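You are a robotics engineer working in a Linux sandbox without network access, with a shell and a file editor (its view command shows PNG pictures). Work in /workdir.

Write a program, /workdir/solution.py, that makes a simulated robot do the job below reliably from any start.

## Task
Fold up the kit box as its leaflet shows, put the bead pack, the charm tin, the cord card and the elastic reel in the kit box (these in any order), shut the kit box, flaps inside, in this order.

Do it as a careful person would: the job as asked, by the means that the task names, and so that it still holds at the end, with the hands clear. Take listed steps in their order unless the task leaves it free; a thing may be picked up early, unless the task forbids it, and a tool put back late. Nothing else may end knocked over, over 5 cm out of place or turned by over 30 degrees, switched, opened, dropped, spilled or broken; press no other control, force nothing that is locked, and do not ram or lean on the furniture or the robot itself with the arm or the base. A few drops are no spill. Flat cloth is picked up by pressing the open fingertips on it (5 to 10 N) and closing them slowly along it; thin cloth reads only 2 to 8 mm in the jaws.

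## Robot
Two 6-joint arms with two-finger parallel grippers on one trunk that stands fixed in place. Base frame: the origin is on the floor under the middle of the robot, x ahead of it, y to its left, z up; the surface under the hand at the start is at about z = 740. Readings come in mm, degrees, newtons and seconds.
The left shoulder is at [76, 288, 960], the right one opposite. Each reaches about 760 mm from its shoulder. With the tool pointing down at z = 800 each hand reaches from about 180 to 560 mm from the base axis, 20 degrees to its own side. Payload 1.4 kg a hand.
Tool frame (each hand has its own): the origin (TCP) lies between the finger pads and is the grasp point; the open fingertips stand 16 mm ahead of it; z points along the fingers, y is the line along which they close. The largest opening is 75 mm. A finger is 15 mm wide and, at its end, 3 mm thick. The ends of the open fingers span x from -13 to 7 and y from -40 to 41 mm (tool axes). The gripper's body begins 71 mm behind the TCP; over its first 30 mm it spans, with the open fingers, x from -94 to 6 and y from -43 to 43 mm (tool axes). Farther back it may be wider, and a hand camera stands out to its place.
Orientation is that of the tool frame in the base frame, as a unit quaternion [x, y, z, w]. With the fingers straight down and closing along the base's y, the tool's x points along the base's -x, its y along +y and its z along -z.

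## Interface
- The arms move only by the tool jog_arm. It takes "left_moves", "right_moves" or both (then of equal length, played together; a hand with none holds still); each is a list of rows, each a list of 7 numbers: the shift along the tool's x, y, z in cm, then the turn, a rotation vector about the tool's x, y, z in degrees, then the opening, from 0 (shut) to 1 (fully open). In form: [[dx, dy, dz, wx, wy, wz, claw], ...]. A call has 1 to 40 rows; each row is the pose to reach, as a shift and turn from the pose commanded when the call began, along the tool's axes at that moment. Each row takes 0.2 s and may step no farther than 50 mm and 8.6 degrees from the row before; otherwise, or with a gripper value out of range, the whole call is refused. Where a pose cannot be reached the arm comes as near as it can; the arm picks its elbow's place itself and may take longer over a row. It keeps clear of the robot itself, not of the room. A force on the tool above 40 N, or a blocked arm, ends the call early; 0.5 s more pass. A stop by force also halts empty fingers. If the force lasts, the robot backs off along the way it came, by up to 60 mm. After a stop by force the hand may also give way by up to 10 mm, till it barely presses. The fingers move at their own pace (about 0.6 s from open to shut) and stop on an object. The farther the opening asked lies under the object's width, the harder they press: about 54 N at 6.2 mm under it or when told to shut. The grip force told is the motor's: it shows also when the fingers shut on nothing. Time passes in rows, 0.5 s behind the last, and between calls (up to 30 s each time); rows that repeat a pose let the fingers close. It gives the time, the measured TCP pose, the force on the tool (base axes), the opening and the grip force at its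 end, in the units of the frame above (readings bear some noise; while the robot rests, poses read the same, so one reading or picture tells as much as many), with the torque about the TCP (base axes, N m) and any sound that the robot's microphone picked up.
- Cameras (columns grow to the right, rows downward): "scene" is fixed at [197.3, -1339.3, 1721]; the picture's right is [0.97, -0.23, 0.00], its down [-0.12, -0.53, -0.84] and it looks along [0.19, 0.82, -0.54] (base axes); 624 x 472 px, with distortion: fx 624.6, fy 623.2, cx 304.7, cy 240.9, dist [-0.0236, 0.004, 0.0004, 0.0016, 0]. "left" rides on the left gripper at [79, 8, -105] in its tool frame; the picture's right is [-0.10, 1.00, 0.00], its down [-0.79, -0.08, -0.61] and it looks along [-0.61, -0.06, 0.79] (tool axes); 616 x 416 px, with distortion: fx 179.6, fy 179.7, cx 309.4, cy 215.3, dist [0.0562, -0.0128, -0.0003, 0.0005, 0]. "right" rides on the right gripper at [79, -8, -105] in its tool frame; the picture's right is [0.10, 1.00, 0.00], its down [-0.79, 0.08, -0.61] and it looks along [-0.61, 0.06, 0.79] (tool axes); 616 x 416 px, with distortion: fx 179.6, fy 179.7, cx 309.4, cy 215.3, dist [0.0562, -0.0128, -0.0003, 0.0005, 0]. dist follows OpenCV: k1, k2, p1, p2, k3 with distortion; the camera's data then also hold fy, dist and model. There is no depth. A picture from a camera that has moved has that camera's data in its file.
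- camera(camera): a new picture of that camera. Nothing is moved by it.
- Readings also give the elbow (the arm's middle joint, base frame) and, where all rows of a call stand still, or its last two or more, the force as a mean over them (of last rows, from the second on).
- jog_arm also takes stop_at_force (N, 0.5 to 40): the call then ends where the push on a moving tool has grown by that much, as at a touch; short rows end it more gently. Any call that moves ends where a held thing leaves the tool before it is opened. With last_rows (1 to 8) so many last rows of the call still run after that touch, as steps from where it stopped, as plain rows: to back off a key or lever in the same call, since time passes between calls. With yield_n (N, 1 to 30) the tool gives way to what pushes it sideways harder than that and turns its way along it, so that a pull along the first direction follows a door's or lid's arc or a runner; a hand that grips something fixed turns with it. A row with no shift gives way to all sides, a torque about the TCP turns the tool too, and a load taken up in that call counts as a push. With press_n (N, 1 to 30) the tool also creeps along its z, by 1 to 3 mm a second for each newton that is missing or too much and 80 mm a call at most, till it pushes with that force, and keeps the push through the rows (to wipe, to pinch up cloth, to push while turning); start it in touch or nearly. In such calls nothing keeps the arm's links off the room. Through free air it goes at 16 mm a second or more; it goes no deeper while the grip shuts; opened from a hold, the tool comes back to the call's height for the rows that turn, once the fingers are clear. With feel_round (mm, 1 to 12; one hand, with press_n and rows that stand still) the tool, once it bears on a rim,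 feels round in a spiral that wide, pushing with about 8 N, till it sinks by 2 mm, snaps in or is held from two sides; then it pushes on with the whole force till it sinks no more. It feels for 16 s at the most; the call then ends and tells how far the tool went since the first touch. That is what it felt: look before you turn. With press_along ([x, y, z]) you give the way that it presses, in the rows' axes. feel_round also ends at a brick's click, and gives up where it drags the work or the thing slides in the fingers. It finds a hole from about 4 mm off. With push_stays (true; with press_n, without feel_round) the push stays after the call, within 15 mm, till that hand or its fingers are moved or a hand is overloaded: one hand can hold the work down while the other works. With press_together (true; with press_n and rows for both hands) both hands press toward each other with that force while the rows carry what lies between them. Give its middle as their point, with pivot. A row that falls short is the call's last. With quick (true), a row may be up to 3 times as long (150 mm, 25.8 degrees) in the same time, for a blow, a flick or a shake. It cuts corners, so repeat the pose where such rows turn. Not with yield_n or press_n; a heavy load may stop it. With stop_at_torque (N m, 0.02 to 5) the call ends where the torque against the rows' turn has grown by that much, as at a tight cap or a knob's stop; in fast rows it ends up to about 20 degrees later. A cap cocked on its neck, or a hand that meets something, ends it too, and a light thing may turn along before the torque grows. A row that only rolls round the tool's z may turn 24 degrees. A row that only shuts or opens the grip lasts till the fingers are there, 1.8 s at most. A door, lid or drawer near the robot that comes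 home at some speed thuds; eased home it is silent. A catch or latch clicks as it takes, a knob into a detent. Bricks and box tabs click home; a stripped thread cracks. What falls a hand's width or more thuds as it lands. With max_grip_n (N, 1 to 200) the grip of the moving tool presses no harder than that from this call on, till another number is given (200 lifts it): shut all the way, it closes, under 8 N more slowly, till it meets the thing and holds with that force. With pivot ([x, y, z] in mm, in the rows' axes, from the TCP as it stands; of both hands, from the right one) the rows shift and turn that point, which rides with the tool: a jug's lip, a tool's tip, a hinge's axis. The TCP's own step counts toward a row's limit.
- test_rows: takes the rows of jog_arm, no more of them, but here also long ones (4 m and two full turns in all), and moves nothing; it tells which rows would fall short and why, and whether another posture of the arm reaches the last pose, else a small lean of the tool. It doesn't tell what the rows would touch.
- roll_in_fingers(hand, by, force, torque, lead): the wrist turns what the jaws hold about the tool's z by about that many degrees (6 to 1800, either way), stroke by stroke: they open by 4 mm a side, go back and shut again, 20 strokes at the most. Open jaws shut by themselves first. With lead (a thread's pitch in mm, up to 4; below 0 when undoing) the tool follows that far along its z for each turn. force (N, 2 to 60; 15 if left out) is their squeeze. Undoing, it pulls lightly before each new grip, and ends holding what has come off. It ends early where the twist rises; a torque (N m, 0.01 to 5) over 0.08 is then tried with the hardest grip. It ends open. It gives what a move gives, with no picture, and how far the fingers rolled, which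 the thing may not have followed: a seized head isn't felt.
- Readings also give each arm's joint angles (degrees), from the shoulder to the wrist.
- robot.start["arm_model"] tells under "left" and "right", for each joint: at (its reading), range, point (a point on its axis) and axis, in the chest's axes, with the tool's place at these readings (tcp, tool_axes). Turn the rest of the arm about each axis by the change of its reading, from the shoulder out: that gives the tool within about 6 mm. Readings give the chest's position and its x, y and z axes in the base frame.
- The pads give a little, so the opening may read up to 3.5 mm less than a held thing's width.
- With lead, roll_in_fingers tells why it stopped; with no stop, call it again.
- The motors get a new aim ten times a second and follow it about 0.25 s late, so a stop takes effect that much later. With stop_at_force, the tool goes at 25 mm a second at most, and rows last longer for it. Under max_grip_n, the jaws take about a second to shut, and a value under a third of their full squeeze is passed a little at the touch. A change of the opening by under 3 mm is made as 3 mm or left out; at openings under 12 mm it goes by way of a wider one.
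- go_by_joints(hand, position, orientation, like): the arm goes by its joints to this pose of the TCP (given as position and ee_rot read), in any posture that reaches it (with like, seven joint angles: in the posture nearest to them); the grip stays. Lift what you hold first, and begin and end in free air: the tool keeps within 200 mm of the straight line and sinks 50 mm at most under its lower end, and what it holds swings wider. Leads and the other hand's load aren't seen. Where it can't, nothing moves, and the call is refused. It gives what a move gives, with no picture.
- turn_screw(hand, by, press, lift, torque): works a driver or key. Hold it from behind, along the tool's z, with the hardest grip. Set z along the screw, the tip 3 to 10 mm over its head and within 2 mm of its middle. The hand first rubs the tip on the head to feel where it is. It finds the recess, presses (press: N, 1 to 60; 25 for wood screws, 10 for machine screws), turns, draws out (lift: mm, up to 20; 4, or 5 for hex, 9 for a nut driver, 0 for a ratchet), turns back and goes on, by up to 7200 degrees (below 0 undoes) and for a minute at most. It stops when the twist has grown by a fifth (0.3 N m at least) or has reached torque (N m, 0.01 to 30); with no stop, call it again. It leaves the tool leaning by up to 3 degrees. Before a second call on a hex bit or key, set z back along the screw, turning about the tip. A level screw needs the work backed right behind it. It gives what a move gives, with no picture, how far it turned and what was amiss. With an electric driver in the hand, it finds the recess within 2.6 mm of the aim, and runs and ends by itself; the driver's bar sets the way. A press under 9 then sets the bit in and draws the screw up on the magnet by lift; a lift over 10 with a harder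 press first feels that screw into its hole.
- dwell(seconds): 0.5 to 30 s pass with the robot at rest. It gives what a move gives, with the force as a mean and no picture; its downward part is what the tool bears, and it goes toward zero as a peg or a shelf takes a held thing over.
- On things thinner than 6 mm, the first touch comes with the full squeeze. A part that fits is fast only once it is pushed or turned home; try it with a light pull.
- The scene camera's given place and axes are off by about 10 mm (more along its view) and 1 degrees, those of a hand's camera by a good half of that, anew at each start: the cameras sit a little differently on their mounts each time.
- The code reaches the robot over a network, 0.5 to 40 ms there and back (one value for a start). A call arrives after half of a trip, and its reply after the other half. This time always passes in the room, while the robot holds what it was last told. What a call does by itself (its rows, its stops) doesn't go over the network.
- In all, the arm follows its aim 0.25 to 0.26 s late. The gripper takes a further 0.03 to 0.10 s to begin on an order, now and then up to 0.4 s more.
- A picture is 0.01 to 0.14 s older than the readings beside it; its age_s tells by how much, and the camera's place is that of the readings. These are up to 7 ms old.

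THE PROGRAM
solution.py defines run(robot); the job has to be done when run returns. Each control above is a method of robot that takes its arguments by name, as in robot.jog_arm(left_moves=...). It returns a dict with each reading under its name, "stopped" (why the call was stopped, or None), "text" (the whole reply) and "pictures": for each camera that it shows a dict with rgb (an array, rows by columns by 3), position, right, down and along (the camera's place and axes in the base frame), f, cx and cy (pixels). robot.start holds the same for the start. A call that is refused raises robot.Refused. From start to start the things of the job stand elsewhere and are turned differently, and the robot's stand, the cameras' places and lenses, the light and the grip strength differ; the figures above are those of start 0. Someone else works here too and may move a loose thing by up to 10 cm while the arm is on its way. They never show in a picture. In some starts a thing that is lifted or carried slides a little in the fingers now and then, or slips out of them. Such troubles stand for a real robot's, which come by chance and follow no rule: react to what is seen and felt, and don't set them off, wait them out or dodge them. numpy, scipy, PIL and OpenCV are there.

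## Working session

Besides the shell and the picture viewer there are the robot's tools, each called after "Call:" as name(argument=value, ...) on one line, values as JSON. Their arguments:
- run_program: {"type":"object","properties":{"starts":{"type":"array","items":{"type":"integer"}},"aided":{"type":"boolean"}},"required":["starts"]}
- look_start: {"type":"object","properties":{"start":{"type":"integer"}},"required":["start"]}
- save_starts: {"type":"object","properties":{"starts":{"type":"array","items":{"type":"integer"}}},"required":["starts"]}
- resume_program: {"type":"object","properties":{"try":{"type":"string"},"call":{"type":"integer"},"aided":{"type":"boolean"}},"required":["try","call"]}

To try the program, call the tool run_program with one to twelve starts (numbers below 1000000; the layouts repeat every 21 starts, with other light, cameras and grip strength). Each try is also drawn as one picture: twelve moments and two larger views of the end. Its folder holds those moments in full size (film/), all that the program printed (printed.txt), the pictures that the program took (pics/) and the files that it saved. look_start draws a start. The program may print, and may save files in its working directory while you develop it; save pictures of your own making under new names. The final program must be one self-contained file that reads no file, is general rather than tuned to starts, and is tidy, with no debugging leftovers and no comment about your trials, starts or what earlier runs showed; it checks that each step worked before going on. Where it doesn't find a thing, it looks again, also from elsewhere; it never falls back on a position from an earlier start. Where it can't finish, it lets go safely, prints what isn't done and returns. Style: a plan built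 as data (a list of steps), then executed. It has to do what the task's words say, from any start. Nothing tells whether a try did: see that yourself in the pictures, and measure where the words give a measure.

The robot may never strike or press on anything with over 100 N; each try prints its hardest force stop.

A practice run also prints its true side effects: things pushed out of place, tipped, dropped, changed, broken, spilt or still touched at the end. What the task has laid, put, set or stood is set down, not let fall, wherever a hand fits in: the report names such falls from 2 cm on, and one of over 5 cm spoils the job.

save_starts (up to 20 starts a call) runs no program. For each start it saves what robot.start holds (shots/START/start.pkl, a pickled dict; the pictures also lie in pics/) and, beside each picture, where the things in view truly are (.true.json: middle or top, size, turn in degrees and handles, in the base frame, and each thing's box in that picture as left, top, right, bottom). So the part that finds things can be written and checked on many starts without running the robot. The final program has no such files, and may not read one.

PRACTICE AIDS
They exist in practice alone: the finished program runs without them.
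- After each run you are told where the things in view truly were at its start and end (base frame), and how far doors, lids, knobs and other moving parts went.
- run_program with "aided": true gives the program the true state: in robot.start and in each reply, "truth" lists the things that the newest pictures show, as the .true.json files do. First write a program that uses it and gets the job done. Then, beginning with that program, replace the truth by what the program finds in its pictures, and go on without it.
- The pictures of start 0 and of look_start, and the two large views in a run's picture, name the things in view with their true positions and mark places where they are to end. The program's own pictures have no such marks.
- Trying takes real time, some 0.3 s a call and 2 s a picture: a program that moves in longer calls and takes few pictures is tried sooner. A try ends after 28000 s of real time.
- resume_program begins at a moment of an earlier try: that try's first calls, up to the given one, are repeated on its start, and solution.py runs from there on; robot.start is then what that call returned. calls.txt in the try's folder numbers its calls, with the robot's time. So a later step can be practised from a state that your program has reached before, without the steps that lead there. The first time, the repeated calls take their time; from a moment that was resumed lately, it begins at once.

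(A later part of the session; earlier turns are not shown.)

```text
truly, at the start (base frame, mm): kit box middle [482.0, 84.0, 741.0], turned -111.0 degrees; bead pack middle [452.0, -125.0, 754.0], turned -101.0 degrees; kit box inside top [484.0, 84.0, 743.0], turned -111.0 degrees; charm tin middle [521.0, -138.0, 754.0], turned -101.0 degrees; cord card middle [594.0, -153.0, 754.0], turned -101.0 degrees; elastic reel middle [668.0, -167.0, 754.0], turned -101.0 degrees; kit box inner wall middle [357.0, 134.0, 741.0], turned to 0.0 degrees (shut 90.0, open 0.0); kit box wall top middle [379.0, 125.0, 741.0], turned to -0.0 degrees (shut 90.0, open 0.0); kit box front wall middle [402.0, 116.0, 741.0], turned to -0.0 degrees (shut 90.0, open 0.0); kit box right front ear middle [358.0, 6.0, 741.0], turned to -0.0 degrees (shut 90.0, open 0.0); kit box left front ear middle [443.0, 226.0, 741.0], turned to -0.0 degrees (shut 90.0, open 0.0); kit box right side middle [439.0, -26.0, 741.0], turned to 0.0 degrees (shut 90.0, open 0.0); beige goods board middle [560.0, -146.0, 743.0], turned -101.0 degrees; kit box right back ear middle [519.0, -56.0, 741.0], turned to 0.0 degrees (shut 90.0, open 0.0); kit box left side middle [525.0, 195.0, 741.0], turned to 0.0 degrees (shut 90.0, open 0.0); kit box back wall middle [562.0, 53.0, 741.0], turned to -0.0 degrees (shut 90.0, open 0.0)
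truly, at the end (base frame, mm): kit box middle [365.0, -67.0, 741.0], turned 0.0 degrees; bead pack middle [321.0, -69.0, 751.0], turned -4.0 degrees; kit box inside top [365.0, -65.0, 743.0], turned 0.0 degrees; charm tin middle [328.0, -33.0, 751.0], turned -100.0 degrees; cord card middle [410.0, -89.0, 751.0], turned 6.0 degrees; elastic reel middle [401.0, -36.0, 751.0], turned 0.0 degrees; kit box lid flap middle [364.0, 51.0, 900.0], turned to 56.4 degrees (shut 90.0, open 0.0); kit box lid middle [364.0, 44.0, 830.0], turned to 23.3 degrees (shut 90.0, open 0.0); kit box right lid wing middle [455.0, 30.0, 838.0], turned to 96.2 degrees (shut 90.0, open 0.0); kit box left lid wing middle [270.0, 30.0, 838.0], turned to 79.8 degrees (shut 90.0, open 0.0); kit box wall top middle [365.0, -128.0, 785.0], turned to 88.7 degrees (shut 90.0, open 0.0); kit box front wall middle [365.0, -131.0, 763.0], turned to 89.3 degrees (shut 90.0, open 0.0); kit box back wall middle [364.0, 11.0, 758.0], turned to 48.8 degrees (shut 90.0, open 0.0); kit box right back ear middle [437.0, -6.0, 763.0], turned to 89.4 degrees (shut 90.0, open 0.0); kit box left back ear middle [292.0, -6.0, 763.0], turned to 89.4 degrees (shut 90.0, open 0.0); kit box left side middle [268.0, -67.0, 763.0], turned to 89.1 degrees (shut 90.0, open 0.0)
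truly, parts that move: kit box inner wall turns from 90 (shut) to 0 (open) degrees: 0 at the start, 0 to 110.5 on the way, 90.4 at the end; kit box wall top turns from 90 (shut) to 0 (open) degrees: -0 at the start, -0 to 98 on the way, 88.7 at the end; kit box front wall turns from 90 (shut) to 0 (open) degrees: -0 at the start, -0 to 91.5 on the way, 89.3 at the end; kit box right front ear turns from 90 (shut) to 0 (open) degrees: -0 at the start, -9.7 to 165 on the way, 89.5 at the end; kit box left front ear turns from 90 (shut) to 0 (open) degrees: -0 at the start, -17.1 to 165 on the way, 89.5 at the end; kit box right side turns from 90 (shut) to 0 (open) degrees: 0 at the start, 0 to 139 on the way, 89.1 at the end; kit box right back ear turns from 90 (shut) to 0 (open) degrees: 0 at the start, -9.7 to 172 on the way, 89.4 at the end; kit box left side turns from 90 (shut) to 0 (open) degrees: 0 at the start, 0 to 142 on the way, 89.1 at the end
fold up the left wing: it stands at 3 degrees
shut the box: the wings do not go in
shut the box: the wings do not go in
shut the box: the wings do not go in
shut the box: the wings do not go in
shut the box: the wings do not go in
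Giving up: 5 tries did not do it. Not done: shut the box.

start 345: the program ran to its end; ended at 826 s after 515 calls; force stops 0; side effects: none; picture: runs/105_start345/film.png
truly, at the start (base frame, mm): kit box middle [480.0, -1.0, 741.0], turned -26.0 degrees; bead pack middle [469.0, -234.0, 754.0], turned -99.0 degrees; kit box inside top [481.0, 1.0, 743.0], turned -26.0 degrees; charm tin middle [538.0, -244.0, 754.0], turned -99.0 degrees; cord card middle [613.0, -256.0, 754.0], turned -99.0 degrees; elastic reel middle [687.0, -267.0, 754.0], turned -99.0 degrees; kit box left side middle [374.0, 51.0, 741.0], turned to 0.0 degrees (shut 90.0, open 0.0); kit box left back ear middle [411.0, 127.0, 741.0], turned to 0.0 degrees (shut 90.0, open 0.0); kit box left front ear middle [336.0, -29.0, 741.0], turned to -0.0 degrees (shut 90.0, open 0.0); kit box inner wall middle [422.0, -122.0, 741.0], turned to 0.0 degrees (shut 90.0, open 0.0); kit box left lid wing middle [456.0, 198.0, 741.0], turned to 0.0 degrees (shut 90.0, open 0.0); kit box wall top middle [432.0, -100.0, 741.0], turned to -0.0 degrees (shut 90.0, open 0.0); kit box back wall middle [517.0, 77.0, 741.0], turned to -0.0 degrees (shut 90.0, open 0.0); kit box front wall middle [443.0, -78.0, 741.0], turned to -0.0 degrees (shut 90.0, open 0.0); kit box lid middle [552.0, 149.0, 741.0], turned to -0.0 degrees (shut 90.0, open 0.0); kit box right front ear middle [548.0, -131.0, 741.0], turned to -0.0 degrees (shut 90.0, open 0.0)
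truly, at the end (base frame, mm): kit box middle [488.0, 1.0, 741.0], turned -21.0 degrees; kit box inside top [488.0, 2.0, 743.0], turned -21.0 degrees; kit box lid middle [490.0, 7.0, 782.0], turned to 95.4 degrees (shut 90.0, open 0.0); kit box wall top middle [466.0, -56.0, 785.0], turned to 83.4 degrees (shut 90.0, open 0.0); kit box front wall middle [464.0, -59.0, 763.0], turned to 89.3 degrees (shut 90.0, open 0.0); kit box inner wall middle [467.0, -53.0, 764.0], turned to 95.6 degrees (shut 90.0, open 0.0); kit box back wall middle [512.0, 61.0, 763.0], turned to 87.3 degrees (shut 90.0, open 0.0); kit box lid flap middle [469.0, -48.0, 762.0], turned to 84.2 degrees (shut 90.0, open 0.0); kit box left lid wing middle [406.0, 38.0, 766.0], turned to 97.4 degrees (shut 90.0, open 0.0); kit box left back ear middle [443.0, 84.0, 763.0], turned to 89.4 degrees (shut 90.0, open 0.0); kit box right lid wing middle [574.0, -28.0, 766.0], turned to 96.6 degrees (shut 90.0, open 0.0); kit box left side middle [398.0, 36.0, 763.0], turned to 90.4 degrees (shut 90.0, open 0.0); kit box right side middle [578.0, -35.0, 763.0], turned to 89.7 degrees (shut 90.0, open 0.0); beige goods board middle [579.0, -251.0, 743.0], turned -99.0 degrees; box leaflet middle [890.0, 98.0, 873.0], turned -75.0 degrees
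truly, parts that move: kit box left side turns from 90 (shut) to 0 (open) degrees: 0 at the start, 0 to 144.3 on the way, 90.4 at the end; kit box left back ear turns from 90 (shut) to 0 (open) degrees: 0 at the start, -23.3 to 172 on the way, 89.4 at the end; kit box left front ear turns from 90 (shut) to 0 (open) degrees: -0 at the start, -23.4 to 165 on the way, 89.6 at the end; kit box inner wall turns from 90 (shut) to 0 (open) degrees: 0 at the start, 0 to 111.1 on the way, 95.6 at the end; kit box left lid wing turns from 90 (shut) to 0 (open) degrees: 0 at the start, 0 to 163.2 on the way, 97.4 at the end; kit box wall top turns from 90 (shut) to 0 (open) degrees: -0 at the start, -0 to 98.3 on the way, 83.4 at the end; kit box back wall turns from 90 (shut) to 0 (open) degrees: -0 at the start, -0.4 to 90.6 on the way, 87.3 at the end; kit box front wall turns from 90 (shut) to 0 (open) degrees: -0 at the start, -0 to 91.3 on the way, 89.3 at the end

start 346: the program ran to its end; ended at 828 s after 521 calls; force stops 0; side effects: none; picture: runs/105_start346/film.png
truly, at the start (base frame, mm): kit box middle [438.0, 17.0, 741.0], turned -75.0 degrees; bead pack middle [389.0, -201.0, 754.0], turned -85.0 degrees; kit box inside top [440.0, 17.0, 743.0], turned -75.0 degrees; charm tin middle [459.0, -195.0, 754.0], turned -85.0 degrees; cord card middle [534.0, -189.0, 754.0], turned -85.0 degrees; elastic reel middle [609.0, -183.0, 754.0], turned -85.0 degrees; kit box left front ear middle [323.0, 108.0, 741.0], turned to -0.0 degrees (shut 90.0, open 0.0); kit box left side middle [408.0, 131.0, 741.0], turned to 0.0 degrees (shut 90.0, open 0.0); kit box front wall middle [355.0, -5.0, 741.0], turned to -0.0 degrees (shut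 90.0, open 0.0); kit box wall top middle [331.0, -12.0, 741.0], turned to -0.0 degrees (shut 90.0, open 0.0); kit box inner wall middle [308.0, -18.0, 741.0], turned to -0.0 degrees (shut 90.0, open 0.0); kit box right front ear middle [384.0, -120.0, 741.0], turned to -0.0 degrees (shut 90.0, open 0.0); kit box left back ear middle [490.0, 153.0, 741.0], turned to 0.0 degrees (shut 90.0, open 0.0); kit box back wall middle [521.0, 39.0, 741.0], turned to -0.0 degrees (shut 90.0, open 0.0); beige goods board middle [499.0, -192.0, 743.0], turned -85.0 degrees; kit box right side middle [469.0, -97.0, 741.0], turned to 0.0 degrees (shut 90.0, open 0.0)
truly, at the end (base frame, mm): kit box middle [425.0, 98.0, 741.0], turned -27.0 degrees; kit box inside top [425.0, 100.0, 743.0], turned -27.0 degrees; kit box lid middle [428.0, 104.0, 781.0], turned to 95.9 degrees (shut 90.0, open 0.0); kit box wall top middle [397.0, 44.0, 785.0], turned to 82.3 degrees (shut 90.0, open 0.0); kit box front wall middle [395.0, 41.0, 763.0], turned to 89.4 degrees (shut 90.0, open 0.0); kit box inner wall middle [399.0, 47.0, 764.0], turned to 96.6 degrees (shut 90.0, open 0.0); kit box back wall middle [454.0, 156.0, 763.0], turned to 87.3 degrees (shut 90.0, open 0.0); kit box lid flap middle [401.0, 51.0, 761.0], turned to 83.6 degrees (shut 90.0, open 0.0); kit box left lid wing middle [347.0, 144.0, 765.0], turned to 97.3 degrees (shut 90.0, open 0.0); kit box left back ear middle [388.0, 185.0, 763.0], turned to 89.4 degrees (shut 90.0, open 0.0); kit box left side middle [339.0, 142.0, 763.0], turned to 90.1 degrees (shut 90.0, open 0.0); kit box right side middle [511.0, 54.0, 763.0], turned to 90.2 degrees (shut 90.0, open 0.0); beige goods board middle [499.0, -192.0, 743.0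], turned -85.0 degrees
truly, parts that move: kit box left front ear turns from 90 (shut) to 0 (open) degrees: -0 at the start, -9 to 164.7 on the way, 89.5 at the end; kit box left side turns from 90 (shut) to 0 (open) degrees: 0 at the start, 0 to 138.7 on the way, 90.1 at the end; kit box front wall turns from 90 (shut) to 0 (open) degrees: -0 at the start, -0 to 91 on the way, 89.4 at the end; kit box wall top turns from 90 (shut) to 0 (open) degrees: -0 at the start, -0 to 98.4 on the way, 82.3 at the end; kit box inner wall turns from 90 (shut) to 0 (open) degrees: -0 at the start, -0 to 110 on the way, 96.6 at the end; kit box right front ear turns from 90 (shut) to 0 (open) degrees: -0 at the start, -11.6 to 163.9 on the way, 89.6 at the end; kit box left back ear turns from 90 (shut) to 0 (open) degrees: 0 at the start, -9 to 171 on the way, 89.4 at the end; kit box back wall turns from 90 (shut) to 0 (open) degrees: -0 at the start, -0.2 to 90.6 on the way, 87.3 at the end

start 347: the program ran to its end; ended at 902 s after 547 calls; force stops 0; side effects: none; picture: runs/105_start347/film.png
truly, at the start (base frame, mm): kit box middle [425.0, 138.0, 741.0], turned 50.0 degrees; bead pack middle [388.0, -148.0, 754.0], turned -74.0 degrees; kit box inside top [424.0, 139.0, 743.0], turned 50.0 degrees; charm tin middle [455.0, -129.0, 754.0], turned -74.0 degrees; cord card middle [527.0, -109.0, 754.0], turned -74.0 degrees; elastic reel middle [599.0, -88.0, 754.0], turned -74.0 degrees; kit box back wall middle [359.0, 193.0, 741.0], turned to -0.0 degrees (shut 90.0, open 0.0); kit box lid middle [298.0, 244.0, 741.0], turned to -0.0 degrees (shut 90.0, open 0.0); kit box left back ear middle [285.0, 102.0, 741.0], turned to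 0.0 degrees (shut 90.0, open 0.0); kit box left lid wing middle [226.0, 163.0, 741.0], turned to 0.0 degrees (shut 90.0, open 0.0); kit box right back ear middle [435.0, 283.0, 741.0], turned to 0.0 degrees (shut 90.0, open 0.0); kit box left side middle [350.0, 47.0, 741.0], turned to 0.0 degrees (shut 90.0, open 0.0); kit box right lid wing middle [364.0, 329.0, 741.0], turned to 0.0 degrees (shut 90.0, open 0.0); kit box lid flap middle [239.0, 293.0, 741.0], turned to 0.0 degrees (shut 90.0, open 0.0); kit box right side middle [501.0, 229.0, 741.0], turned to 0.0 degrees (shut 90.0, open 0.0); kit box front wall middle [491.0, 83.0, 741.0], turned to -0.0 degrees (shut 90.0, open 0.0)
truly, at the end (base frame, mm): kit box middle [376.0, 163.0, 741.0], turned -19.0 degrees; kit box inside top [377.0, 165.0, 743.0], turned -19.0 degrees; kit box wall top middle [356.0, 106.0, 785.0], turned to 81.7 degrees (shut 90.0, open 0.0); kit box lid middle [379.0, 170.0, 781.0], turned to 95.9 degrees (shut 90.0, open 0.0); kit box inner wall middle [357.0, 109.0, 764.0], turned to 97.2 degrees (shut 90.0, open 0.0); kit box front wall middle [355.0, 102.0, 763.0], turned to 89.4 degrees (shut 90.0, open 0.0); kit box lid flap middle [359.0, 113.0, 761.0], turned to 83.7 degrees (shut 90.0, open 0.0); kit box back wall middle [398.0, 225.0, 763.0], turned to 87.3 degrees (shut 90.0, open 0.0); kit box left front ear middle [291.0, 129.0, 763.0], turned to 89.5 degrees (shut 90.0, open 0.0); kit box left back ear middle [328.0, 245.0, 763.0], turned to 89.4 degrees (shut 90.0, open 0.0); kit box left lid wing middle [293.0, 198.0, 765.0], turned to 98.1 degrees (shut 90.0, open 0.0); kit box right side middle [467.0, 131.0, 763.0], turned to 89.8 degrees (shut 90.0, open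 0.0); kit box left side middle [285.0, 195.0, 763.0], turned to 90.0 degrees (shut 90.0, open 0.0); beige goods board middle [495.0, -118.0, 743.0], turned -74.0 degrees
truly, parts that move: kit box back wall turns from 90 (shut) to 0 (open) degrees: -0 at the start, -0.2 to 90.6 on the way, 87.3 at the end; kit box lid turns from 90 (shut) to 0 (open) degrees: -0 at the start, -0 to 95.9 on the way, 95.9 at the end; kit box left back ear turns from 90 (shut) to 0 (open) degrees: 0 at the start, -20.2 to 172 on the way, 89.4 at the end; kit box left lid wing turns from 90 (shut) to 0 (open) degrees: 0 at the start, 0 to 164.7 on the way, 98.1 at the end; kit box right back ear turns from 90 (shut) to 0 (open) degrees: 0 at the start, -17.3 to 170.6 on the way, 89.4 at the end; kit box left side turns from 90 (shut) to 0 (open) degrees: 0 at the start, 0 to 145 on the way, 90 at the end; kit box right lid wing turns from 90 (shut) to 0 (open) degrees: 0 at the start, 0 to 162 on the way, 96.6 at the end; kit box lid flap turns from 90 (shut) to 0 (open) degrees: 0 at the start, 0 to 104.2 on the way, 83.7 at the end

start 348: the program ran to its end; ended at 829 s after 510 calls; force stops 0; side effects: none; picture: runs/105_start348/film.png
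truly, at the start (base frame, mm): kit box middle [458.0, 167.0, 741.0], turned -115.0 degrees; bead pack middle [364.0, -68.0, 754.0], turned -134.0 degrees; kit box inside top [459.0, 166.0, 743.0], turned -115.0 degrees; charm tin middle [414.0, -117.0, 754.0], turned -134.0 degrees; cord card middle [468.0, -169.0, 754.0], turned -134.0 degrees; elastic reel middle [522.0, -221.0, 754.0], turned -134.0 degrees; beige goods board middle [443.0, -145.0, 743.0], turned -134.0 degrees; kit box right front ear middle [329.0, 97.0, 741.0], turned to -0.0 degrees (shut 90.0, open 0.0); kit box right side middle [408.0, 60.0, 741.0], turned to 0.0 degrees (shut 90.0, open 0.0); kit box inner wall middle [335.0, 223.0, 741.0], turned to -0.0 degrees (shut 90.0, open 0.0); kit box wall top middle [357.0, 213.0, 741.0], turned to -0.0 degrees (shut 90.0, open 0.0); kit box front wall middle [380.0, 203.0, 741.0], turned to -0.0 degrees (shut 90.0, open 0.0); kit box right back ear middle [486.0, 24.0, 741.0], turned to 0.0 degrees (shut 90.0, open 0.0); kit box right lid wing middle [566.0, -2.0, 741.0], turned to 0.0 degrees (shut 90.0, open 0.0); kit box back wall middle [536.0, 131.0, 741.0], turned to -0.0 degrees (shut 90.0, open 0.0); kit box left front ear middle [427.0, 311.0, 741.0], turned to -0.0 degrees (shut 90.0, open 0.0)
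truly, at the end (base frame, mm): kit box middle [421.0, 128.0, 741.0], turned -24.0 degrees; kit box inside top [422.0, 130.0, 743.0], turned -24.0 degrees; kit box lid middle [424.0, 134.0, 781.0], turned to 95.9 degrees (shut 90.0, open 0.0); kit box wall top middle [397.0, 72.0, 785.0], turned to 82.6 degrees (shut 90.0, open 0.0); kit box front wall middle [395.0, 69.0, 763.0], turned to 89.4 degrees (shut 90.0, open 0.0); kit box inner wall middle [398.0, 76.0, 764.0], turned to 96.4 degrees (shut 90.0, open 0.0); kit box lid flap middle [400.0, 80.0, 761.0], turned to 83.7 degrees (shut 90.0, open 0.0); kit box back wall middle [447.0, 188.0, 763.0], turned to 87.3 degrees (shut 90.0, open 0.0); kit box left lid wing middle [341.0, 169.0, 765.0], turned to 97.0 degrees (shut 90.0, open 0.0); kit box left back ear middle [380.0, 213.0, 763.0], turned to 89.4 degrees (shut 90.0, open 0.0); kit box left side middle [333.0, 167.0, 763.0], turned to 90.1 degrees (shut 90.0, open 0.0); kit box right side middle [509.0, 89.0, 763.0], turned to 89.7 degrees (shut 90.0, open 0.0); beige goods board middle [443.0, -145.0, 743.0], turned -134.0 degrees
truly, parts that move: kit box right front ear turns from 90 (shut) to 0 (open) degrees: -0 at the start, -15.9 to 165.8 on the way, 89.5 at the end; kit box right side turns from 90 (shut) to 0 (open) degrees: 0 at the start, 0 to 141.6 on the way, 89.7 at the end; kit box inner wall turns from 90 (shut) to 0 (open) degrees: -0 at the start, -0 to 110 on the way, 96.4 at the end; kit box wall top turns from 90 (shut) to 0 (open) degrees: -0 at the start, -0 to 98.1 on the way, 82.6 at the end; kit box front wall turns from 90 (shut) to 0 (open) degrees: -0 at the start, -0 to 90.8 on the way, 89.4 at the end; kit box right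 back ear turns from 90 (shut) to 0 (open) degrees: 0 at the start, -15.8 to 172 on the way, 89.8 at the end; kit box right lid wing turns from 90 (shut) to 0 (open) degrees: 0 at the start, 0 to 159.4 on the way, 94.9 at the end; kit box back wall turns from 90 (shut) to 0 (open) degrees: -0 at the start, -0.3 to 90.6 on the way, 87.3 at the end

start 349: the program ran to its end; ended at 783 s after 490 calls; force stops 0; side effects: none; picture: runs/105_start349/film.png
truly, at the start (base frame, mm): kit box middle [466.0, 28.0, 741.0], turned 8.0 degrees; bead pack middle [337.0, -296.0, 754.0], turned -69.0 degrees; kit box inside top [466.0, 30.0, 743.0], turned 8.0 degrees; charm tin middle [403.0, -271.0, 754.0], turned -69.0 degrees; cord card middle [472.0, -243.0, 754.0], turned -69.0 degrees; elastic reel middle [542.0, -216.0, 754.0], turned -69.0 degrees; kit box left back ear middle [337.0, 96.0, 741.0], turned to 0.0 degrees (shut 90.0, open 0.0); kit box left side middle [349.0, 11.0, 741.0], turned to 0.0 degrees (shut 90.0, open 0.0); kit box left lid wing middle [335.0, 180.0, 741.0], turned to 0.0 degrees (shut 90.0, open 0.0); kit box left front ear middle [362.0, -76.0, 741.0], turned to -0.0 degrees (shut 90.0, open 0.0); beige goods board middle [440.0, -256.0, 743.0], turned -69.0 degrees; kit box back wall middle [454.0, 113.0, 741.0], turned to -0.0 degrees (shut 90.0, open 0.0); kit box lid middle [443.0, 193.0, 741.0], turned to -0.0 degrees (shut 90.0, open 0.0); kit box front wall middle [479.0, -57.0, 741.0], turned to -0.0 degrees (shut 90.0, open 0.0); kit box wall top middle [482.0, -81.0, 741.0], turned to -0.0 degrees (shut 90.0, open 0.0); kit box inner wall middle [486.0, -105.0, 741.0], turned to 0.0 degrees (shut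 90.0, open 0.0)
truly, at the end (base frame, mm): kit box middle [490.0, -7.0, 741.0], turned -19.0 degrees; kit box inside top [490.0, -5.0, 743.0], turned -19.0 degrees; kit box lid middle [492.0, 0.0, 782.0], turned to 95.5 degrees (shut 90.0, open 0.0); kit box wall top middle [470.0, -65.0, 785.0], turned to 87.1 degrees (shut 90.0, open 0.0); kit box front wall middle [469.0, -68.0, 763.0], turned to 89.3 degrees (shut 90.0, open 0.0); kit box inner wall middle [471.0, -61.0, 764.0], turned to 91.9 degrees (shut 90.0, open 0.0); kit box back wall middle [511.0, 55.0, 763.0], turned to 87.3 degrees (shut 90.0, open 0.0); kit box lid flap middle [473.0, -57.0, 762.0], turned to 84.0 degrees (shut 90.0, open 0.0); kit box left back ear middle [442.0, 74.0, 763.0], turned to 89.4 degrees (shut 90.0, open 0.0); kit box left lid wing middle [406.0, 27.0, 766.0], turned to 95.6 degrees (shut 90.0, open 0.0); kit box left side middle [399.0, 25.0, 763.0], turned to 90.0 degrees (shut 90.0, open 0.0); kit box right side middle [581.0, -39.0, 763.0], turned to 89.7 degrees (shut 90.0, open 0.0); beige goods board middle [440.0, -256.0, 743.0], turned -69.0 degrees; box leaflet middle [862.0, -75.0, 873.0], turned -75.0 degrees
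truly, parts that move: kit box left back ear turns from 90 (shut) to 0 (open) degrees: 0 at the start, -14.5 to 170.3 on the way, 89.4 at the end; kit box left side turns from 90 (shut) to 0 (open) degrees: 0 at the start, 0 to 141.3 on the way, 90 at the end; kit box left lid wing turns from 90 (shut) to 0 (open) degrees: 0 at the start, 0 to 160.3 on the way, 95.6 at the end; kit box left front ear turns from 90 (shut) to 0 (open) degrees: -0 at the start, -14.6 to 164.7 on the way, 89.5 at the end; kit box back wall turns from 90 (shut) to 0 (open) degrees: -0 at the start, -0.2 to 90.6 on the way, 87.3 at the end; kit box lid turns from 90 (shut) to 0 (open) degrees: -0 at the start, -0.1 to 95.5 on the way, 95.5 at the end; kit box front wall turns from 90 (shut) to 0 (open) degrees: -0 at the start, -0 to 90.8 on the way, 89.3 at the end; kit box wall top turns from 90 (shut) to 0 (open) degrees: -0 at the start, -0 to 97.2 on the way, 87.1 at the end
```

```bash
cd /workdir; grep -n "spot\|FAILED\|^== 1[12]" runs/105_start341/log.txt | cut -c1-140 | head -50; cat src/e_scene.py; sed -n 1,132p src/c_vision.py
```

```text
6:   spot bead pack 332,-172,133 s0.88 true 335,-174,-46
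7:   spot cord card None s0.35 true 439,-73,-46
8:   spot charm tin 383,-123,0 s0.85 true 385,-125,-46
9:   spot elastic reel 492,-18,0 s0.86 true 493,-21,-46
400:   spot bead pack 333,-168,133 s0.90 true 326,-170,-47
401:   spot charm tin 381,-121,0 s0.88 true 377,-122,-47
402:   spot elastic reel 488,-19,0 s0.86 true 487,-21,-47
403:   spot cord card None s0.30 true 431,-72,-47
405:   spot bead pack None s0.19 true 326,-170,-47
406:   spot bead pack 587,351,66 s0.63 true 326,-170,-47
407:   spot charm tin 383,-119,0 s0.86 true 377,-122,-47
408:   spot elastic reel 490,-17,0 s0.89 true 487,-21,-47
409:   spot cord card None s0.30 true 431,-72,-47
411:   spot bead pack None s0.00 true 326,-170,-47
412:   spot bead pack 331,-169,133 s0.90 true 326,-170,-47
413:   spot charm tin 384,-123,0 s0.87 true 377,-122,-47
414:   spot elastic reel 492,-21,0 s0.84 true 487,-21,-47
415:   spot cord card 438,-70,131 s0.46 true 431,-72,-47
449:== 11 put the bead pack in the box @432 698s real 1352s
453:   spot bead pack 330,-174,133 s0.88 true 334,-168,-47
455:   spot bead pack 329,-173,135 s0.88 true 334,-168,-47
458:   spot bead pack 331,-171,133 s0.89 true 334,-168,-47
470:== 12 put the cord card in the box @450 725s real 1396s
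475:   spot cord card None s0.08 true 434,-70,-48
476:   spot cord card None s0.28 true 434,-70,-48
477:   FAILED it is gone
484:   spot charm tin 385,-123,0 s0.84 true 382,-121,-47
485:   spot elastic reel 494,-19,0 s0.79 true 493,-19,-47
486:   spot cord card None s0.41 true 437,-70,-47
488:   spot charm tin 387,-119,0 s0.77 true 382,-121,-47
489:   spot elastic reel 494,-17,0 s0.91 true 493,-19,-47
490:   spot cord card None s0.38 true 437,-70,-47
492:   spot charm tin 387,-122,0 s0.86 true 382,-121,-47
493:   spot elastic reel 495,-18,0 s0.91 true 493,-19,-47
494:   spot cord card 440,-69,133 s0.53 true 437,-70,-47
498:   spot cord card None s0.11 true 437,-70,-47
499:   spot cord card None s0.16 true 437,-70,-47
500:   FAILED it is gone
508:   spot charm tin 383,-122,0 s0.86 true 384,-120,-47
509:   spot elastic reel 493,-19,0 s0.83 true 494,-18,-47
510:   spot cord card None s0.40 true 439,-69,-47
512:   spot charm tin 385,-119,0 s0.76 true 384,-120,-47
513:   spot elastic reel 493,-17,0 s0.92 true 494,-18,-47
514:   spot cord card None s0.40 true 439,-69,-47
517:   spot charm tin 387,-123,0 s0.84 true 384,-120,-47
518:   spot elastic reel 495,-19,0 s0.90 true 494,-18,-47
519:   spot cord card 440,-70,133 s0.57 true 439,-69,-47
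523:   spot cord card None s0.08 true 439,-69,-47
524:   spot cord card None s0.16 true 439,-69,-47
525:   FAILED it is gone
# ---------------------------------------------------------------- the table and the goods

LEAFLET_HEIGHT = 320.0


@dataclass
class Thing:
    """A flat block, or a disc if it is as long as it is wide."""
    length: float
    width: float
    height: float
    coloured: float         # the length of the part that has its colour
    colour: object = None   # tells its pixels by their tint
    slot: tuple = None      # its place in the box
    lowest: float = 3.0     # the colour shows from this height up; shiny sides mirror what is round them

    @property
    def round(self):
        return self.length == self.width

    def distance(self, points, place, length):
        """How far points lie outside its outline."""
        local = (points[..., :2] - place[:2]) @ turn(Z, place[2])[:2, :2]
        if self.round:
            return norm(local) - self.width / 2
        beyond = abs(local) - (length / 2, self.width / 2)
        return norm(np.maximum(beyond, 0)) + np.minimum(beyond.max(-1), 0)

    def match(self, votes, points, yaws):
        """The place at which its outline best parts high votes within from low ones without, and how well."""
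        cell = points[1, 0, 0] - points[0, 0, 0]
        count = int((np.hypot(self.length, self.width) / 2 + 10) / cell)
        across, scores = cell * np.arange(-count, count + 1), []
        for yaw in yaws:
            beyond = self.distance(grid(across, across), (0, 0, yaw), self.coloured).reshape(len(across), -1)
            inside = np.clip(0.5 - beyond / cell, 0, 1)
            around = (1 - inside) * (beyond < 9)
            stencil = (inside / inside.sum() - around / around.sum()) / 2
            scores.append(cv2.filter2D(votes, -1, stencil, borderType=cv2.BORDER_CONSTANT))
        score = np.max(scores)
        k, i, j = np.median(np.argwhere(np.array(scores) >= score - 0.004), 0).round().astype(int)
        return np.array([*points[i, j, :2], yaws[k]]), score


BOARD = Thing(290, 100, 6, 290)
GOODS = {
    "bead pack": Thing(58, 30, 17, 56, lambda r, b: (r > 0.08) & (b > 0.03) & (abs(b - r + 0.01) < 0.1), (-41, -23)),
    "cord card": Thing(62, 32, 17, 46, lambda r, b: (r > 0.24) & (b < -0.07) & (r + b > 0.1), (43, -23)),
    "charm tin": Thing(43, 43, 17, 43, lambda r, b: (r < b + 0.02) & (abs(r + b + 0.02) < 0.15), (-41, 25), 17),
    "elastic reel": Thing(46, 46, 16, 46, lambda r, b: (b > 0.28) & (b > r + 0.1), (43, 25)),
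}


def patch(low, high, cell, height=0.0):
    """A grid of points at a height over the table."""
    xs, ys = (np.arange(a, b, cell) for a, b in zip(low, high))
    return grid(xs, ys, [TABLE + height]).reshape(len(xs), len(ys), 3)


def from_above(tracker, pictures, masks, points, heights=(0.0,)):
    """Votes from -1 to 1 on whether masks show over points at all these heights; 0 where nothing is seen."""
    total, count = 0.0, 1e-9
    for picture, mask in zip(pictures, masks):
        camera, layer = tracker.camera(picture), np.where(tracker.own_gripper(picture), np.nan, 2.0 * mask - 1)
        values = np.min([picture.sample(layer, picture.project(camera, points + z * Z), np.nan, 1) for z in heights], 0)
        weights = np.isfinite(values) * (200 / norm(points - camera[:3, 3])) ** 3
        total, count = total + weights * np.nan_to_num(values), count + weights
    return total / count * (count > 0.02)


def find_good(tracker, pictures, good, low, high, foot):
    """The place (x, y, yaw) of a good that stands at a height within a rectangle, or None."""
    masks, yaws = [], np.arange(0, 180, 15.0)
    for picture in pictures:
        coloured = opened(good.colour(picture.red, picture.blue) & ~tracker.own_gripper(picture), 3)
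        gleaming = (picture.blue > 0.06) & (picture.rgb[..., 1] > 140) & grown(opened(coloured, 7), 41)
        masks.append(~opened(~(coloured | gleaming), 15))
    for cell in (2.0, 1.0):
        points = patch(low, high, cell, foot)
        votes = from_above(tracker, pictures, masks, points, (good.lowest, good.height))
        place, score = good.match(votes, points, [0.0] if good.round else yaws)
        low, high, yaws = place[:2] - 50, place[:2] + 50, place[2] + np.arange(-14, 15, 2.0)
    return place if score > 0.42 else None


class Table:
    """The mat, and how far points stay from what lies on it and stands round it."""

    def __init__(self, tracker, pictures):
        points = patch((100, -600), (1000, 800), 4.0)
        local = apply(inverse(tracker.box()), points)
        blank = grown(np.any([panel.covers(local) for panel in PANELS.values()], 0), 7)
        votes = from_above(tracker, pictures, [p.mat for p in pictures], points)
        mat = opened(votes > 0, 3)
        parts = ndimage.label(mat | blank)[0]
        mat &= parts == parts[blank].max()
        xs, ys = points[mat.sum(1) > 20, 0, 0], points[0, mat.sum(0) > 12, 1]
        self.low, self.high = np.array([xs[0], ys[0]]), np.array([xs[-1], ys[-1]])
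        inside = ((points[..., :2] > self.low) & (points[..., :2] < self.high)).all(-1)
        self.board = BOARD.match(np.where(inside & ~blank, -votes, -1.0), points, np.arange(0, 180, 3.0))[0]
        self.goods = {}

    def foot(self, place):
        """How high over the table a good stands at a place."""
        return BOARD.height * (BOARD.distance(place, self.board, BOARD.length) < 0)

    def from_edge(self, points):
        """How far points lie within the table's near and right edges."""
        return (points[..., :2] - self.low).min(-1) + 15

    def room(self, points, but=None):
        """The distance of points from the leaflet and the tools behind the mat, and from the goods.

        The board counts too, unless a good is left out in order to take it.
        """
        solids = [((self.high + (-30, 70) - points[..., :2]).min(-1), LEAFLET_HEIGHT)]
        solids += [(GOODS[name].distance(points, place, GOODS[name].length), self.foot(place) + GOODS[name].height)
                   for name, place in self.goods.items() if name != but]
        if not but:
            solids.append((BOARD.distance(points, self.board, BOARD.length), BOARD.height))
        aside = np.array([solid[0] for solid in solids])
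        above = np.array([points[..., 2] - TABLE - solid[1] for solid in solids])
        return np.where((aside > 0) & (above > 0), np.hypot(aside, above), np.maximum(aside, above)).min(0)


# ---------------------------------------------------------------- pictures

MAT_TINT = np.array([-0.33, -0.17])     # how magenta and how warm the mat is
WHITE = (-0.07, 0.07)                   # how red and how blue white things are


def read_tool(reply, hand):
    return pose(Rotation.from_quat(reply[f"{hand}_ee_rot"]).as_matrix(), reply[f"{hand}_position"])


def read_camera(data):
    axes = np.column_stack([data["right"], data["down"], data["along"]])
    return pose(Rotation.from_matrix(axes).as_matrix(), data["position"])


def disc(size):
    return cv2.getStructuringElement(cv2.MORPH_ELLIPSE, (size, size))


def opened(mask, size):
    return cv2.morphologyEx(mask.astype("u1"), cv2.MORPH_OPEN, disc(size)) > 0


def grown(mask, size):
    return cv2.dilate(mask.astype("u1"), disc(size)) > 0


def tint(rgb):
    """How magenta rather than green, and how warm rather than blue the pixels are."""
    red, green, blue = np.log(cv2.GaussianBlur(rgb, (0, 0), 0.8) + 4.0).transpose(2, 0, 1)
    return red + blue - 2 * green, red - blue


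def balanced(rgb):
    """A picture as it would be in white light, to judge by the mat; sun and shade are evened out."""
    magenta, warm = tint(rgb)
    mat = ((magenta < -0.22) & (abs(warm + 0.15) < 0.35) & (rgb[..., 1] > 60)).astype("f4")
    if mat.mean() < 0.02:
        return rgb
    magenta, overall = (np.median(layer[mat > 0]) for layer in (magenta, warm))
    near, warm = (cv2.blur(cv2.blur(layer, (61, 61)), (61, 61)) for layer in (mat, mat * warm))
    more_magenta, warmer = MAT_TINT[0] - magenta, MAT_TINT[1] - (warm + 0.02 * overall) / (near + 0.02)
    return rgb * np.exp(np.dstack([more_magenta + warmer, 0 * warmer, more_magenta - warmer]) / 2).astype("f4")


class Picture:
    """A hand camera's picture, sorted by colour."""

    def __init__(self, hand, lens, q, gap):
        self.hand, self.lens, self.q, self.gap = hand, lens, q, gap
        raw = cv2.GaussianBlur(np.asarray(lens["rgb"], "f4"), (0, 0), 0.6)
        self.rgb = rgb = balanced(raw)
        self.magenta = rgb[..., 0] + rgb[..., 2] - 2 * rgb[..., 1]
        magenta, warm = tint(rgb)
        red, blue = (magenta + warm) / 2, (magenta - warm) / 2
        overexposed = raw[..., 1:].min(-1) > 238
        self.red, self.blue = np.where(overexposed, WHITE[0], red), np.where(overexposed, WHITE[1], blue)
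        dark = rgb.max(-1) < 0.33 * np.percentile(rgb[..., 1], 80)
        bleached = (raw[..., 0] > 238) & (tint(raw)[0] > np.interp(raw[..., 1], [200, 245], [0.08, -0.015]))
        self.pink = (red > 0.1) & (magenta > 0.15) & (blue > -0.07) & (warm > -0.08) & ~dark | bleached
        self.mat = (magenta < -0.19) & (abs(warm + 0.15) < 0.3) & ~dark
        self.grey = ~self.pink & ~self.mat & (warm < 0.16) | dark
        core = opened(self.grey, 11)
        self.hidden = grown(core | opened(self.grey, 5) & grown(core, 25), 5)
        self.glare = rgb.min(-1) > 205

    def contrast(self):
        """From 0 on plain surfaces to 1 at sharp edges and on the corrugation of cut card."""
        level = np.log(cv2.GaussianBlur(self.rgb, (0, 0), 0.5) + 10).mean(-1)
        detail = level - cv2.GaussianBlur(level, (0, 0), 1.5)
        return np.minimum(np.sqrt(cv2.GaussianBlur(detail ** 2, (0, 0), 1.2)) / 0.08, 1.0)

    def project(self, camera, points):
        """Pixels of points seen from a camera pose; NaN outside the lens's field."""
        local = (points - camera[:3, 3]) @ camera[:3, :3]
        depth = np.where(local[..., 2] > 5, local[..., 2], np.nan)
        x, y = local[..., 0] / depth, local[..., 1] / depth
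        r2 = x * x + y * y
        k1, k2, p1, p2, k3 = self.lens["dist"]
        scale = np.where(r2 < 4.2, 1 + r2 * (k1 + r2 * (k2 + r2 * k3)), np.nan)
        u = x * scale + 2 * p1 * x * y + p2 * (r2 + 2 * x * x)
        v = y * scale + p1 * (r2 + 2 * y * y) + 2 * p2 * x * y
        return np.stack([self.lens["f"] * u + self.lens["cx"], self.lens["fy"] * v + self.lens["cy"]], -1)

    def slopes(self, camera, points):
        """Pixels of points, and how they change per mm along x, y and z."""
        pixels = self.project(camera, points)
        return pixels, 10 * (self.project(camera, points[:, None] + 0.1 * np.eye(3)) - pixels[:, None])

    @staticmethod
    def sample(layer, pixels, outside=0.0, order=0):
        where = np.nan_to_num(pixels, nan=-9.0)
        return ndimage.map_coordinates(layer, [where[..., 1], where[..., 0]], order=order, cval=outside)

    def card_edges(self, pixels, normals, radius):
        """How far along each normal the pink card ends, within a radius; NaN where it does not."""
        offsets = np.arange(-radius - 3, radius + 3.01, 0.5)
        line = pixels[:, None] + normals[:, None] * offsets[:, None]
        level = self.sample(self.magenta, line, np.nan, order=1)
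        pink, hidden = self.sample(self.pink, line), self.sample(self.hidden, line, 1)
        drop = np.nan_to_num(level[:, 5:-7] - level[:, 7:-5])
        inside, beyond = level[:, 2:-10], np.minimum(level[:, 8:-4], level[:, 10:-2])
        valid = pink[:, 1:-11] & ~hidden[:, 6:-6] & ~hidden[:, 10:-2] & (beyond < 0.5 * inside)
        valid &= (drop >= np.roll(drop, 1, 1)) & (drop >= np.roll(drop, -1, 1)) & (drop > 5)
        valid[:, [0, -1]] = False
        offsets = offsets[6:-6]
        best = np.where(valid, np.minimum(drop, 14) * np.exp(-(offsets / radius) ** 2), 0).argmax(1)
        row, best = np.arange(len(best)), np.clip(best, 1, len(offsets) - 2)
        before, peak, after = (drop[row, best + k] for k in (-1, 0, 1))
        fine = np.clip(0.5 * (before - after) / (before - 2 * peak + after - 1e-6), -1, 1)
        return np.where(valid[row, best], offsets[best] + 0.5 * fine, np.nan)

    def fingertip(self, near, way):
        """The pixel of a dark fingertip that points along `way`, on a lighter ground, or None."""
        frame = np.array([[-way[1], way[0]], way])
        offsets = grid(np.arange(-26, 26, 0.5), np.arange(-30, 26, 0.5)).reshape(104, 112, 2)
        patch = self.sample(self.rgb[..., :2].max(-1), near + offsets @ frame, order=1)
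        dark, light = np.percentile(patch[30:74, :16], 20), np.percentile(patch[:, -30:], 15)
        parts = ndimage.label(patch < (dark + light) / 2)[0]
        roots = parts[30:74, 4][parts[30:74, 4] > 0]
        if light < 1.4 * dark or not len(roots):
            return None
        finger = offsets[parts == np.bincount(roots).argmax()]
        end = finger[:, 1].max()
        point = finger[finger[:, 1] > end - 2]
        if end > 22 or np.ptp(point[:, 0]) > 7:
            return None
        return near + np.array([point[:, 0].mean(), end]) @ frame


# ---------------------------------------------------------------- where things are
```

```bash
cd /workdir && grep -n "^== \|scanned\|FAILED\|team@" runs/105_start344/log.txt | sed -n '22,75p' | cut -c1-150; sed -n '/^class RaiseLid/,/^class Shut/p' src/i_steps.py; sed -n '/^PLAN/,/^ATTEMPTS/p' src/i_steps.py
```

```text
178:   team@173 [('r', ['right', 40, 10]), ('l', [[-35, 0], 180, 32, 10, 1])] margin 10
194:   scanned RS=74(77) rfe=88(86)
195:== 6 raise and lock the front wall @190 286s real 547s
217:   team@209 [('r', [-1, 35, 25]), ('l', ['left', 90, 23, 42])] margin 6
261:   scanned lbe=88(89) rbe=88(89)
262:== 7 fold up the flap @254 405s real 812s
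263:   team@254 [('l', ['flap', 0, 14, 1])] margin 8
282:   scanned flap=21(15)
296:   scanned flap=57(56)
297:== 8 fold up the left wing @288 446s real 888s
309:   team@298 [('l', ['left wing', 0, 14, 1])] margin 11
327:   scanned lw=3(1)
343:   scanned lw=3(1)
344:   FAILED it stands at 3 degrees
354:   scanned lw=3(1)
355:   team@345 [('l', ['left wing', -12, 14, 1])] margin 10
374:   scanned lw=3(1)
391:   scanned lw=21(23)
408:   scanned lw=99(81)
409:== 9 fold up the right wing @400 613s real 1176s
421:   team@410 [('l', ['right wing', 0, 14, -1])] margin 11
435:   scanned rw=6(9)
447:   scanned rw=30(32)
461:   scanned rw=96(96)
462:== 10 raise the lid @450 696s real 1332s
474:   team@460 [('l', [-35, 25, 1]), ('r', [[35, 8], 270, 32, 6, -1])] margin 10
496:   scanned bw=28(37) lid=12(0)
497:== 11 put the bead pack in the box @483 761s real 1464s
498:   team@483 [('r', [270, 21])] margin 10
518:== 12 put the cord card in the box @501 787s real 1510s
519:   team@501 [('r', [270, 21])] margin 10
540:== 13 put the charm tin in the box @520 815s real 1560s
541:   team@520 [('r', [270, 30])] margin 10
562:== 14 put the elastic reel in the box @539 841s real 1608s
563:   team@539 [('r', [270, 38])] margin 10
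584:== 15 shut the box @558 870s real 1653s
585:   team@558 [('l', [28, 1]), ('r', [14, -1])] margin 10
601:   FAILED the wings do not go in
609:   scanned bw=42(48) lid=28(21)
621:   team@590 [('l', [15, 1]), ('r', [22, -1])] margin 11
634:   FAILED the wings do not go in
647:   scanned bw=46(49) lid=24(22)
648:   team@613 [('l', [15, 1]), ('r', [14, -1])] margin 8
661:   FAILED the wings do not go in
674:   scanned bw=42(49) lid=32(23)
686:   team@645 [('l', [0, 1]), ('r', [30, -1])] margin 10
700:   FAILED the wings do not go in
707:   scanned bw=54(48) lid=12(23)
708:   team@665 [('l', [28, 1]), ('r', [22, -1])] margin 9
722:   FAILED the wings do not go in
723:   FAILED 5 tries did not do it
728:== end @683 1051s real 2009s {'iw': 90.4, 'wt': 88.7, 'fw': 89.3, 'rfe': 89.5, 'lfe': 89.5, 'RS': 89.1, 'rbe': 89.4, 'LS': 89.1, 'bw': 48.8, 'lbe'
class RaiseLid(Step):
    """Lift the lid by its flap, so that it stays far enough off the table for a hand to get behind it."""
    title, result, SLOPE = "raise the lid", {"back wall": 37, "lid": 3}, 88
    ranges = {"back wall": np.arange(0, 57, 4), "lid": np.arange(-4, 33, 4)}

    def find_teams(self):
        workers = parts("left", on_flap, [(0,), (45,), (self.SLOPE,)], (0, -35, 35), (25, 36, 10), (1,), gap=34)
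        upright = np.vstack([self.card(), self.card(also={"back wall": 80, "lid": 15})])
        spots = parts("right", pressing, [()], [(35, 8), (0, 0), (0, 18)], (270, 235), (32, 20), (6, 15, 32), (-1,),
                      push=-9 * Z)
        return pairs(workers, clear_of(upright, spots))

    def perform(self, job, worker, holder):
        arms, hand = job.arms, worker.hand
        stroke = partial(worker.stroke, flap=job.tracker.angles["flap"])
        begin = job.tracker.angles["back wall"] + job.tracker.angles["lid"]

        def contact(slope):
            return tip_of(stroke(slope)), unit(tip_of(stroke(slope + 2)) - tip_of(stroke(slope - 2)))

        job.approach({hand: stroke(begin, out=45), holder.hand: holder.stroke()}, gap={hand: 34})
        job.hold(holder, 10)
        arms.go({hand: stroke(begin, out=45)})
        arms.go({hand: stroke(begin)}, mm=12)
        job.grip(hand, stroke(begin), "flap")
        job.follow(hand, stroke, contact, lambda slope: 2.0, begin, self.SLOPE, step=15)
        arms.wait(5)
        job.braced(hand, [stroke(slope) for slope in (75, 60, 45)], np.zeros(3), mm=20)
        arms.go({hand: stroke(45)}, gap={hand: 40}, hold=2)
        arms.go({hand: stroke(45, out=50)})
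        job.tracker.expect_angles(self.result)
        angles = job.review(self.ranges)
        if angles["back wall"] < 22:
            raise Failed("the back wall does not stay up")


class Pack(Step):
    """Take a good from where it lies and set it down on the box's floor."""

    def __init__(self, name):
        self.name, self.good, self.title = name, GOODS[name], f"put the {name} in the box"

    def span(self, camera):
        """The good's size along the jaws, with the camera at a bearing from its length."""
        return self.good.length if camera % 180 else self.good.width

    def obstacles(self):
        """Points on the card and on the goods that are packed before this one."""
        points = [self.card()]
        for good in (step.good for step in PLAN[:PLAN.index(self)] if isinstance(step, Pack)):
            top = patch(np.subtract(good.slot, 40), np.add(good.slot, 40), 4, 3 + good.height - TABLE)
            points.append(top[good.distance(top, (*good.slot, 0), good.length) < 0])
        return np.vstack(points)

    def best_pick(self, job, hand, camera, pitch):
        """The best grasp that can end with this attitude in the box, and its margin."""
        place, span = job.table.goods[self.name], self.span(camera)
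        points = apply(inverse(on_table(place)) @ on_table(job.tracker.place), self.obstacles())
        cameras = camera + np.arange(0, 360, 20 if self.good.round else 180)
        keys, rated = [((0, 0), job.table.foot(place))], [(None, -np.inf)]
        for play in (24, 10):
            picks = parts(hand, grasp, keys, cameras, [pitch], gap=min(span + play, OPENING))
            rated += [(pick, job.planner.margin(pick, on_table([place]), self.name)[0] + pick.cost - 4 * (play < 24))
                      for pick in clear_of(points[norm(points) < 250], picks, 0)]
        return max(rated, key=lambda pair: pair[1])

    def teams(self, job):
        if self.name not in job.table.goods:
            self.find(job)
        teams, points = [], self.obstacles()
        for hand, camera in itertools.product(("right", "left"), (180, 270, 0, 90)):
            drops = parts(hand, grasp, [(self.good.slot, 3.0)], [camera], (21, 12, 30, 38), gap=self.span(camera) + 6)
            for drop in clear_of(points, drops, 0):
                drop.cost += np.clip(7 - self.best_pick(job, hand, *drop.stroke.args)[1], 0, 50)
                drop.cost += (self.span(camera) > 50) + 2 * (hand == "left") + 2 * (not clear_of(points, [drop], 6))
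                teams.append((drop,))
        return teams

    def find(self, job):
        """Look for the good all over the mat, from one pair of poses after another, and for the rest on the way."""
        job.table.goods.pop(self.name, None)
        for views in SURVEY:
            pictures = job.view(views)
            for name, place in job.table.goods.items():
                if not job.spot(name, pictures, place):
                    job.spot(name, pictures)
            if job.spot(self.name, pictures):
                return
        raise Failed("it is not to be seen")

    def take_stock(self, job):
        job.review({})
        self.find(job)
        x, y, _ = apply(inverse(job.arms.frame), [*job.table.goods[self.name][:2], TABLE])
        inside = abs(x) < 85 and abs(y) < 52
        if inside:
            del job.table.goods[self.name]
        return inside

    def over(self, job, pick, place, height):
        return inverse(job.arms.frame) @ on_table(place) @ pick.stroke((0, 0), job.table.foot(place) + height)

    @staticmethod
    def headway(job, T, least):
        """How high a hand has to go between a pose and the box's floor; the lid may be in between."""
        return least if tip_of(T)[1] < 60 else job.headroom()

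    def take(self, job, pick):
        """Look at the good on the way down, feel how high it stands, and shut the fingers on it low down."""
        arms, goods, hand, name = job.arms, job.table.goods, pick.hand, self.name
        first, pictures = goods[name], []

        def over(height):
            return self.over(job, pick, goods[name], height)

        def go_to(height, gap):
            if norm(goods[name][:2] - first[:2]) > 35:
                raise Failed("it has been moved")
            arms.go({hand: over(height)}, gap={hand: gap}, mm=15, hold=1)

        def seen_from(height, *distances):
            go_to(height, OPENING)
            pictures[:] = [arms.picture(hand)]
            return any(job.spot(name, pictures, goods[name], within=mm) for mm in distances)

        high = self.headway(job, over(0), 95)
        arms.rise(hand, height=max(high, self.headway(job, arms.pose(hand), 100)))
        arms.rise(OTHER[hand], height=job.headroom())
        arms.travel({hand: over(high), OTHER[hand]: None}, gap={hand: OPENING})
        if not (seen_from(85, 60, 130) and (seen_from(42, 60) or seen_from(85, 60, 130))):
            raise Failed("it is gone")
        go_to(20, pick.gap)
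        lag = arms.lag(hand) * (1, 1, 0)
        arms.go({hand: shift(*lag) @ over(-9)}, {hand: -1.5 * Z}, mm=6, hold=1)
        higher = arms.tip(hand)[2] - job.table.foot(goods[name]) - HALF_CARD
        if higher > 12:
            raise Failed("a finger stands on something")
        job.spot(name, pictures, goods[name], higher)
        arms.go({hand: shift(*lag) @ over(higher + 10)}, mm=6)
        arms.go({hand: shift(*lag) @ over(higher - 1.5)}, mm=4, hold=1)
        arms.go({hand: arms.aim(hand)}, gap={hand: 0.0}, hold=6, max_grip_n=16)
        return goods.pop(name)

    @staticmethod
    def set_down(arms, hand, T):
        arms.go({hand: shift(z=6) @ T}, mm=12)
        arms.go({hand: shift(*np.clip(1.5 * arms.lag(hand), -6, 6)[:2], -4) @ T}, {hand: -1.5 * Z}, mm=3, hold=1)
        held = arms.gap(hand)
        arms.go({hand: arms.pose(hand)}, gap={hand: held + 9}, hold=3, max_grip_n=200)
        arms.rise(hand, height=100)
        return held

    def perform(self, job, drop):
        arms, hand, (camera, pitch) = job.arms, drop.hand, drop.stroke.args

        def check(gap):
            if abs(gap - self.span(camera)) > 7:
                raise Failed("it is not between the fingers")

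        pick = self.best_pick(job, hand, camera, pitch)[0]
        if pick is None:
            raise Failed("there is no room for the fingers")
        source = self.take(job, pick)
        check(arms.gap(hand))
        try:
            high = self.headway(job, arms.pose(hand), 62)
            arms.go({hand: self.over(job, pick, source, high - BOARD.height)}, mm=20)
            check(arms.gap(hand))
            arms.travel({hand: drop.stroke(self.good.slot, high), OTHER[hand]: None})
            check(arms.gap(hand))
            job.look_again(hand)
            arms.go({hand: drop.stroke(self.good.slot, 52)}, mm=10, hold=1)
            check(self.set_down(arms, hand, drop.stroke(self.good.slot, 3)))
        except Failed:
            if arms.laden(hand):
                arms.rise(hand, height=job.headroom())
                arms.travel({hand: self.over(job, pick, source, 64)})
                self.set_down(arms, hand, self.over(job, pick, source, 0))
            raise


class Shut(Step):
PLAN = [
    FoldUp("left side", 160, 85, 12, (0, 25, -25)), FoldUp("right side", 160, 85, 12, (0, 25, -25)),
    FoldBackEar("left"), FoldFrontEar("left"), FoldBackEar("right"), FoldFrontEar("right"),
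    LockFront(),
    FoldUp("flap", 108, 58, 6, (0, 35, -35)),
    FoldUp("left wing", 167, 98, 6, (0, -12, 12)), FoldUp("right wing", 167, 98, 6, (0, -12, 12)),
    RaiseLid(),
    Pack("bead pack"), Pack("cord card"), Pack("charm tin"), Pack("elastic reel"),
    Shut(),
]
ATTEMPTS = 5
```

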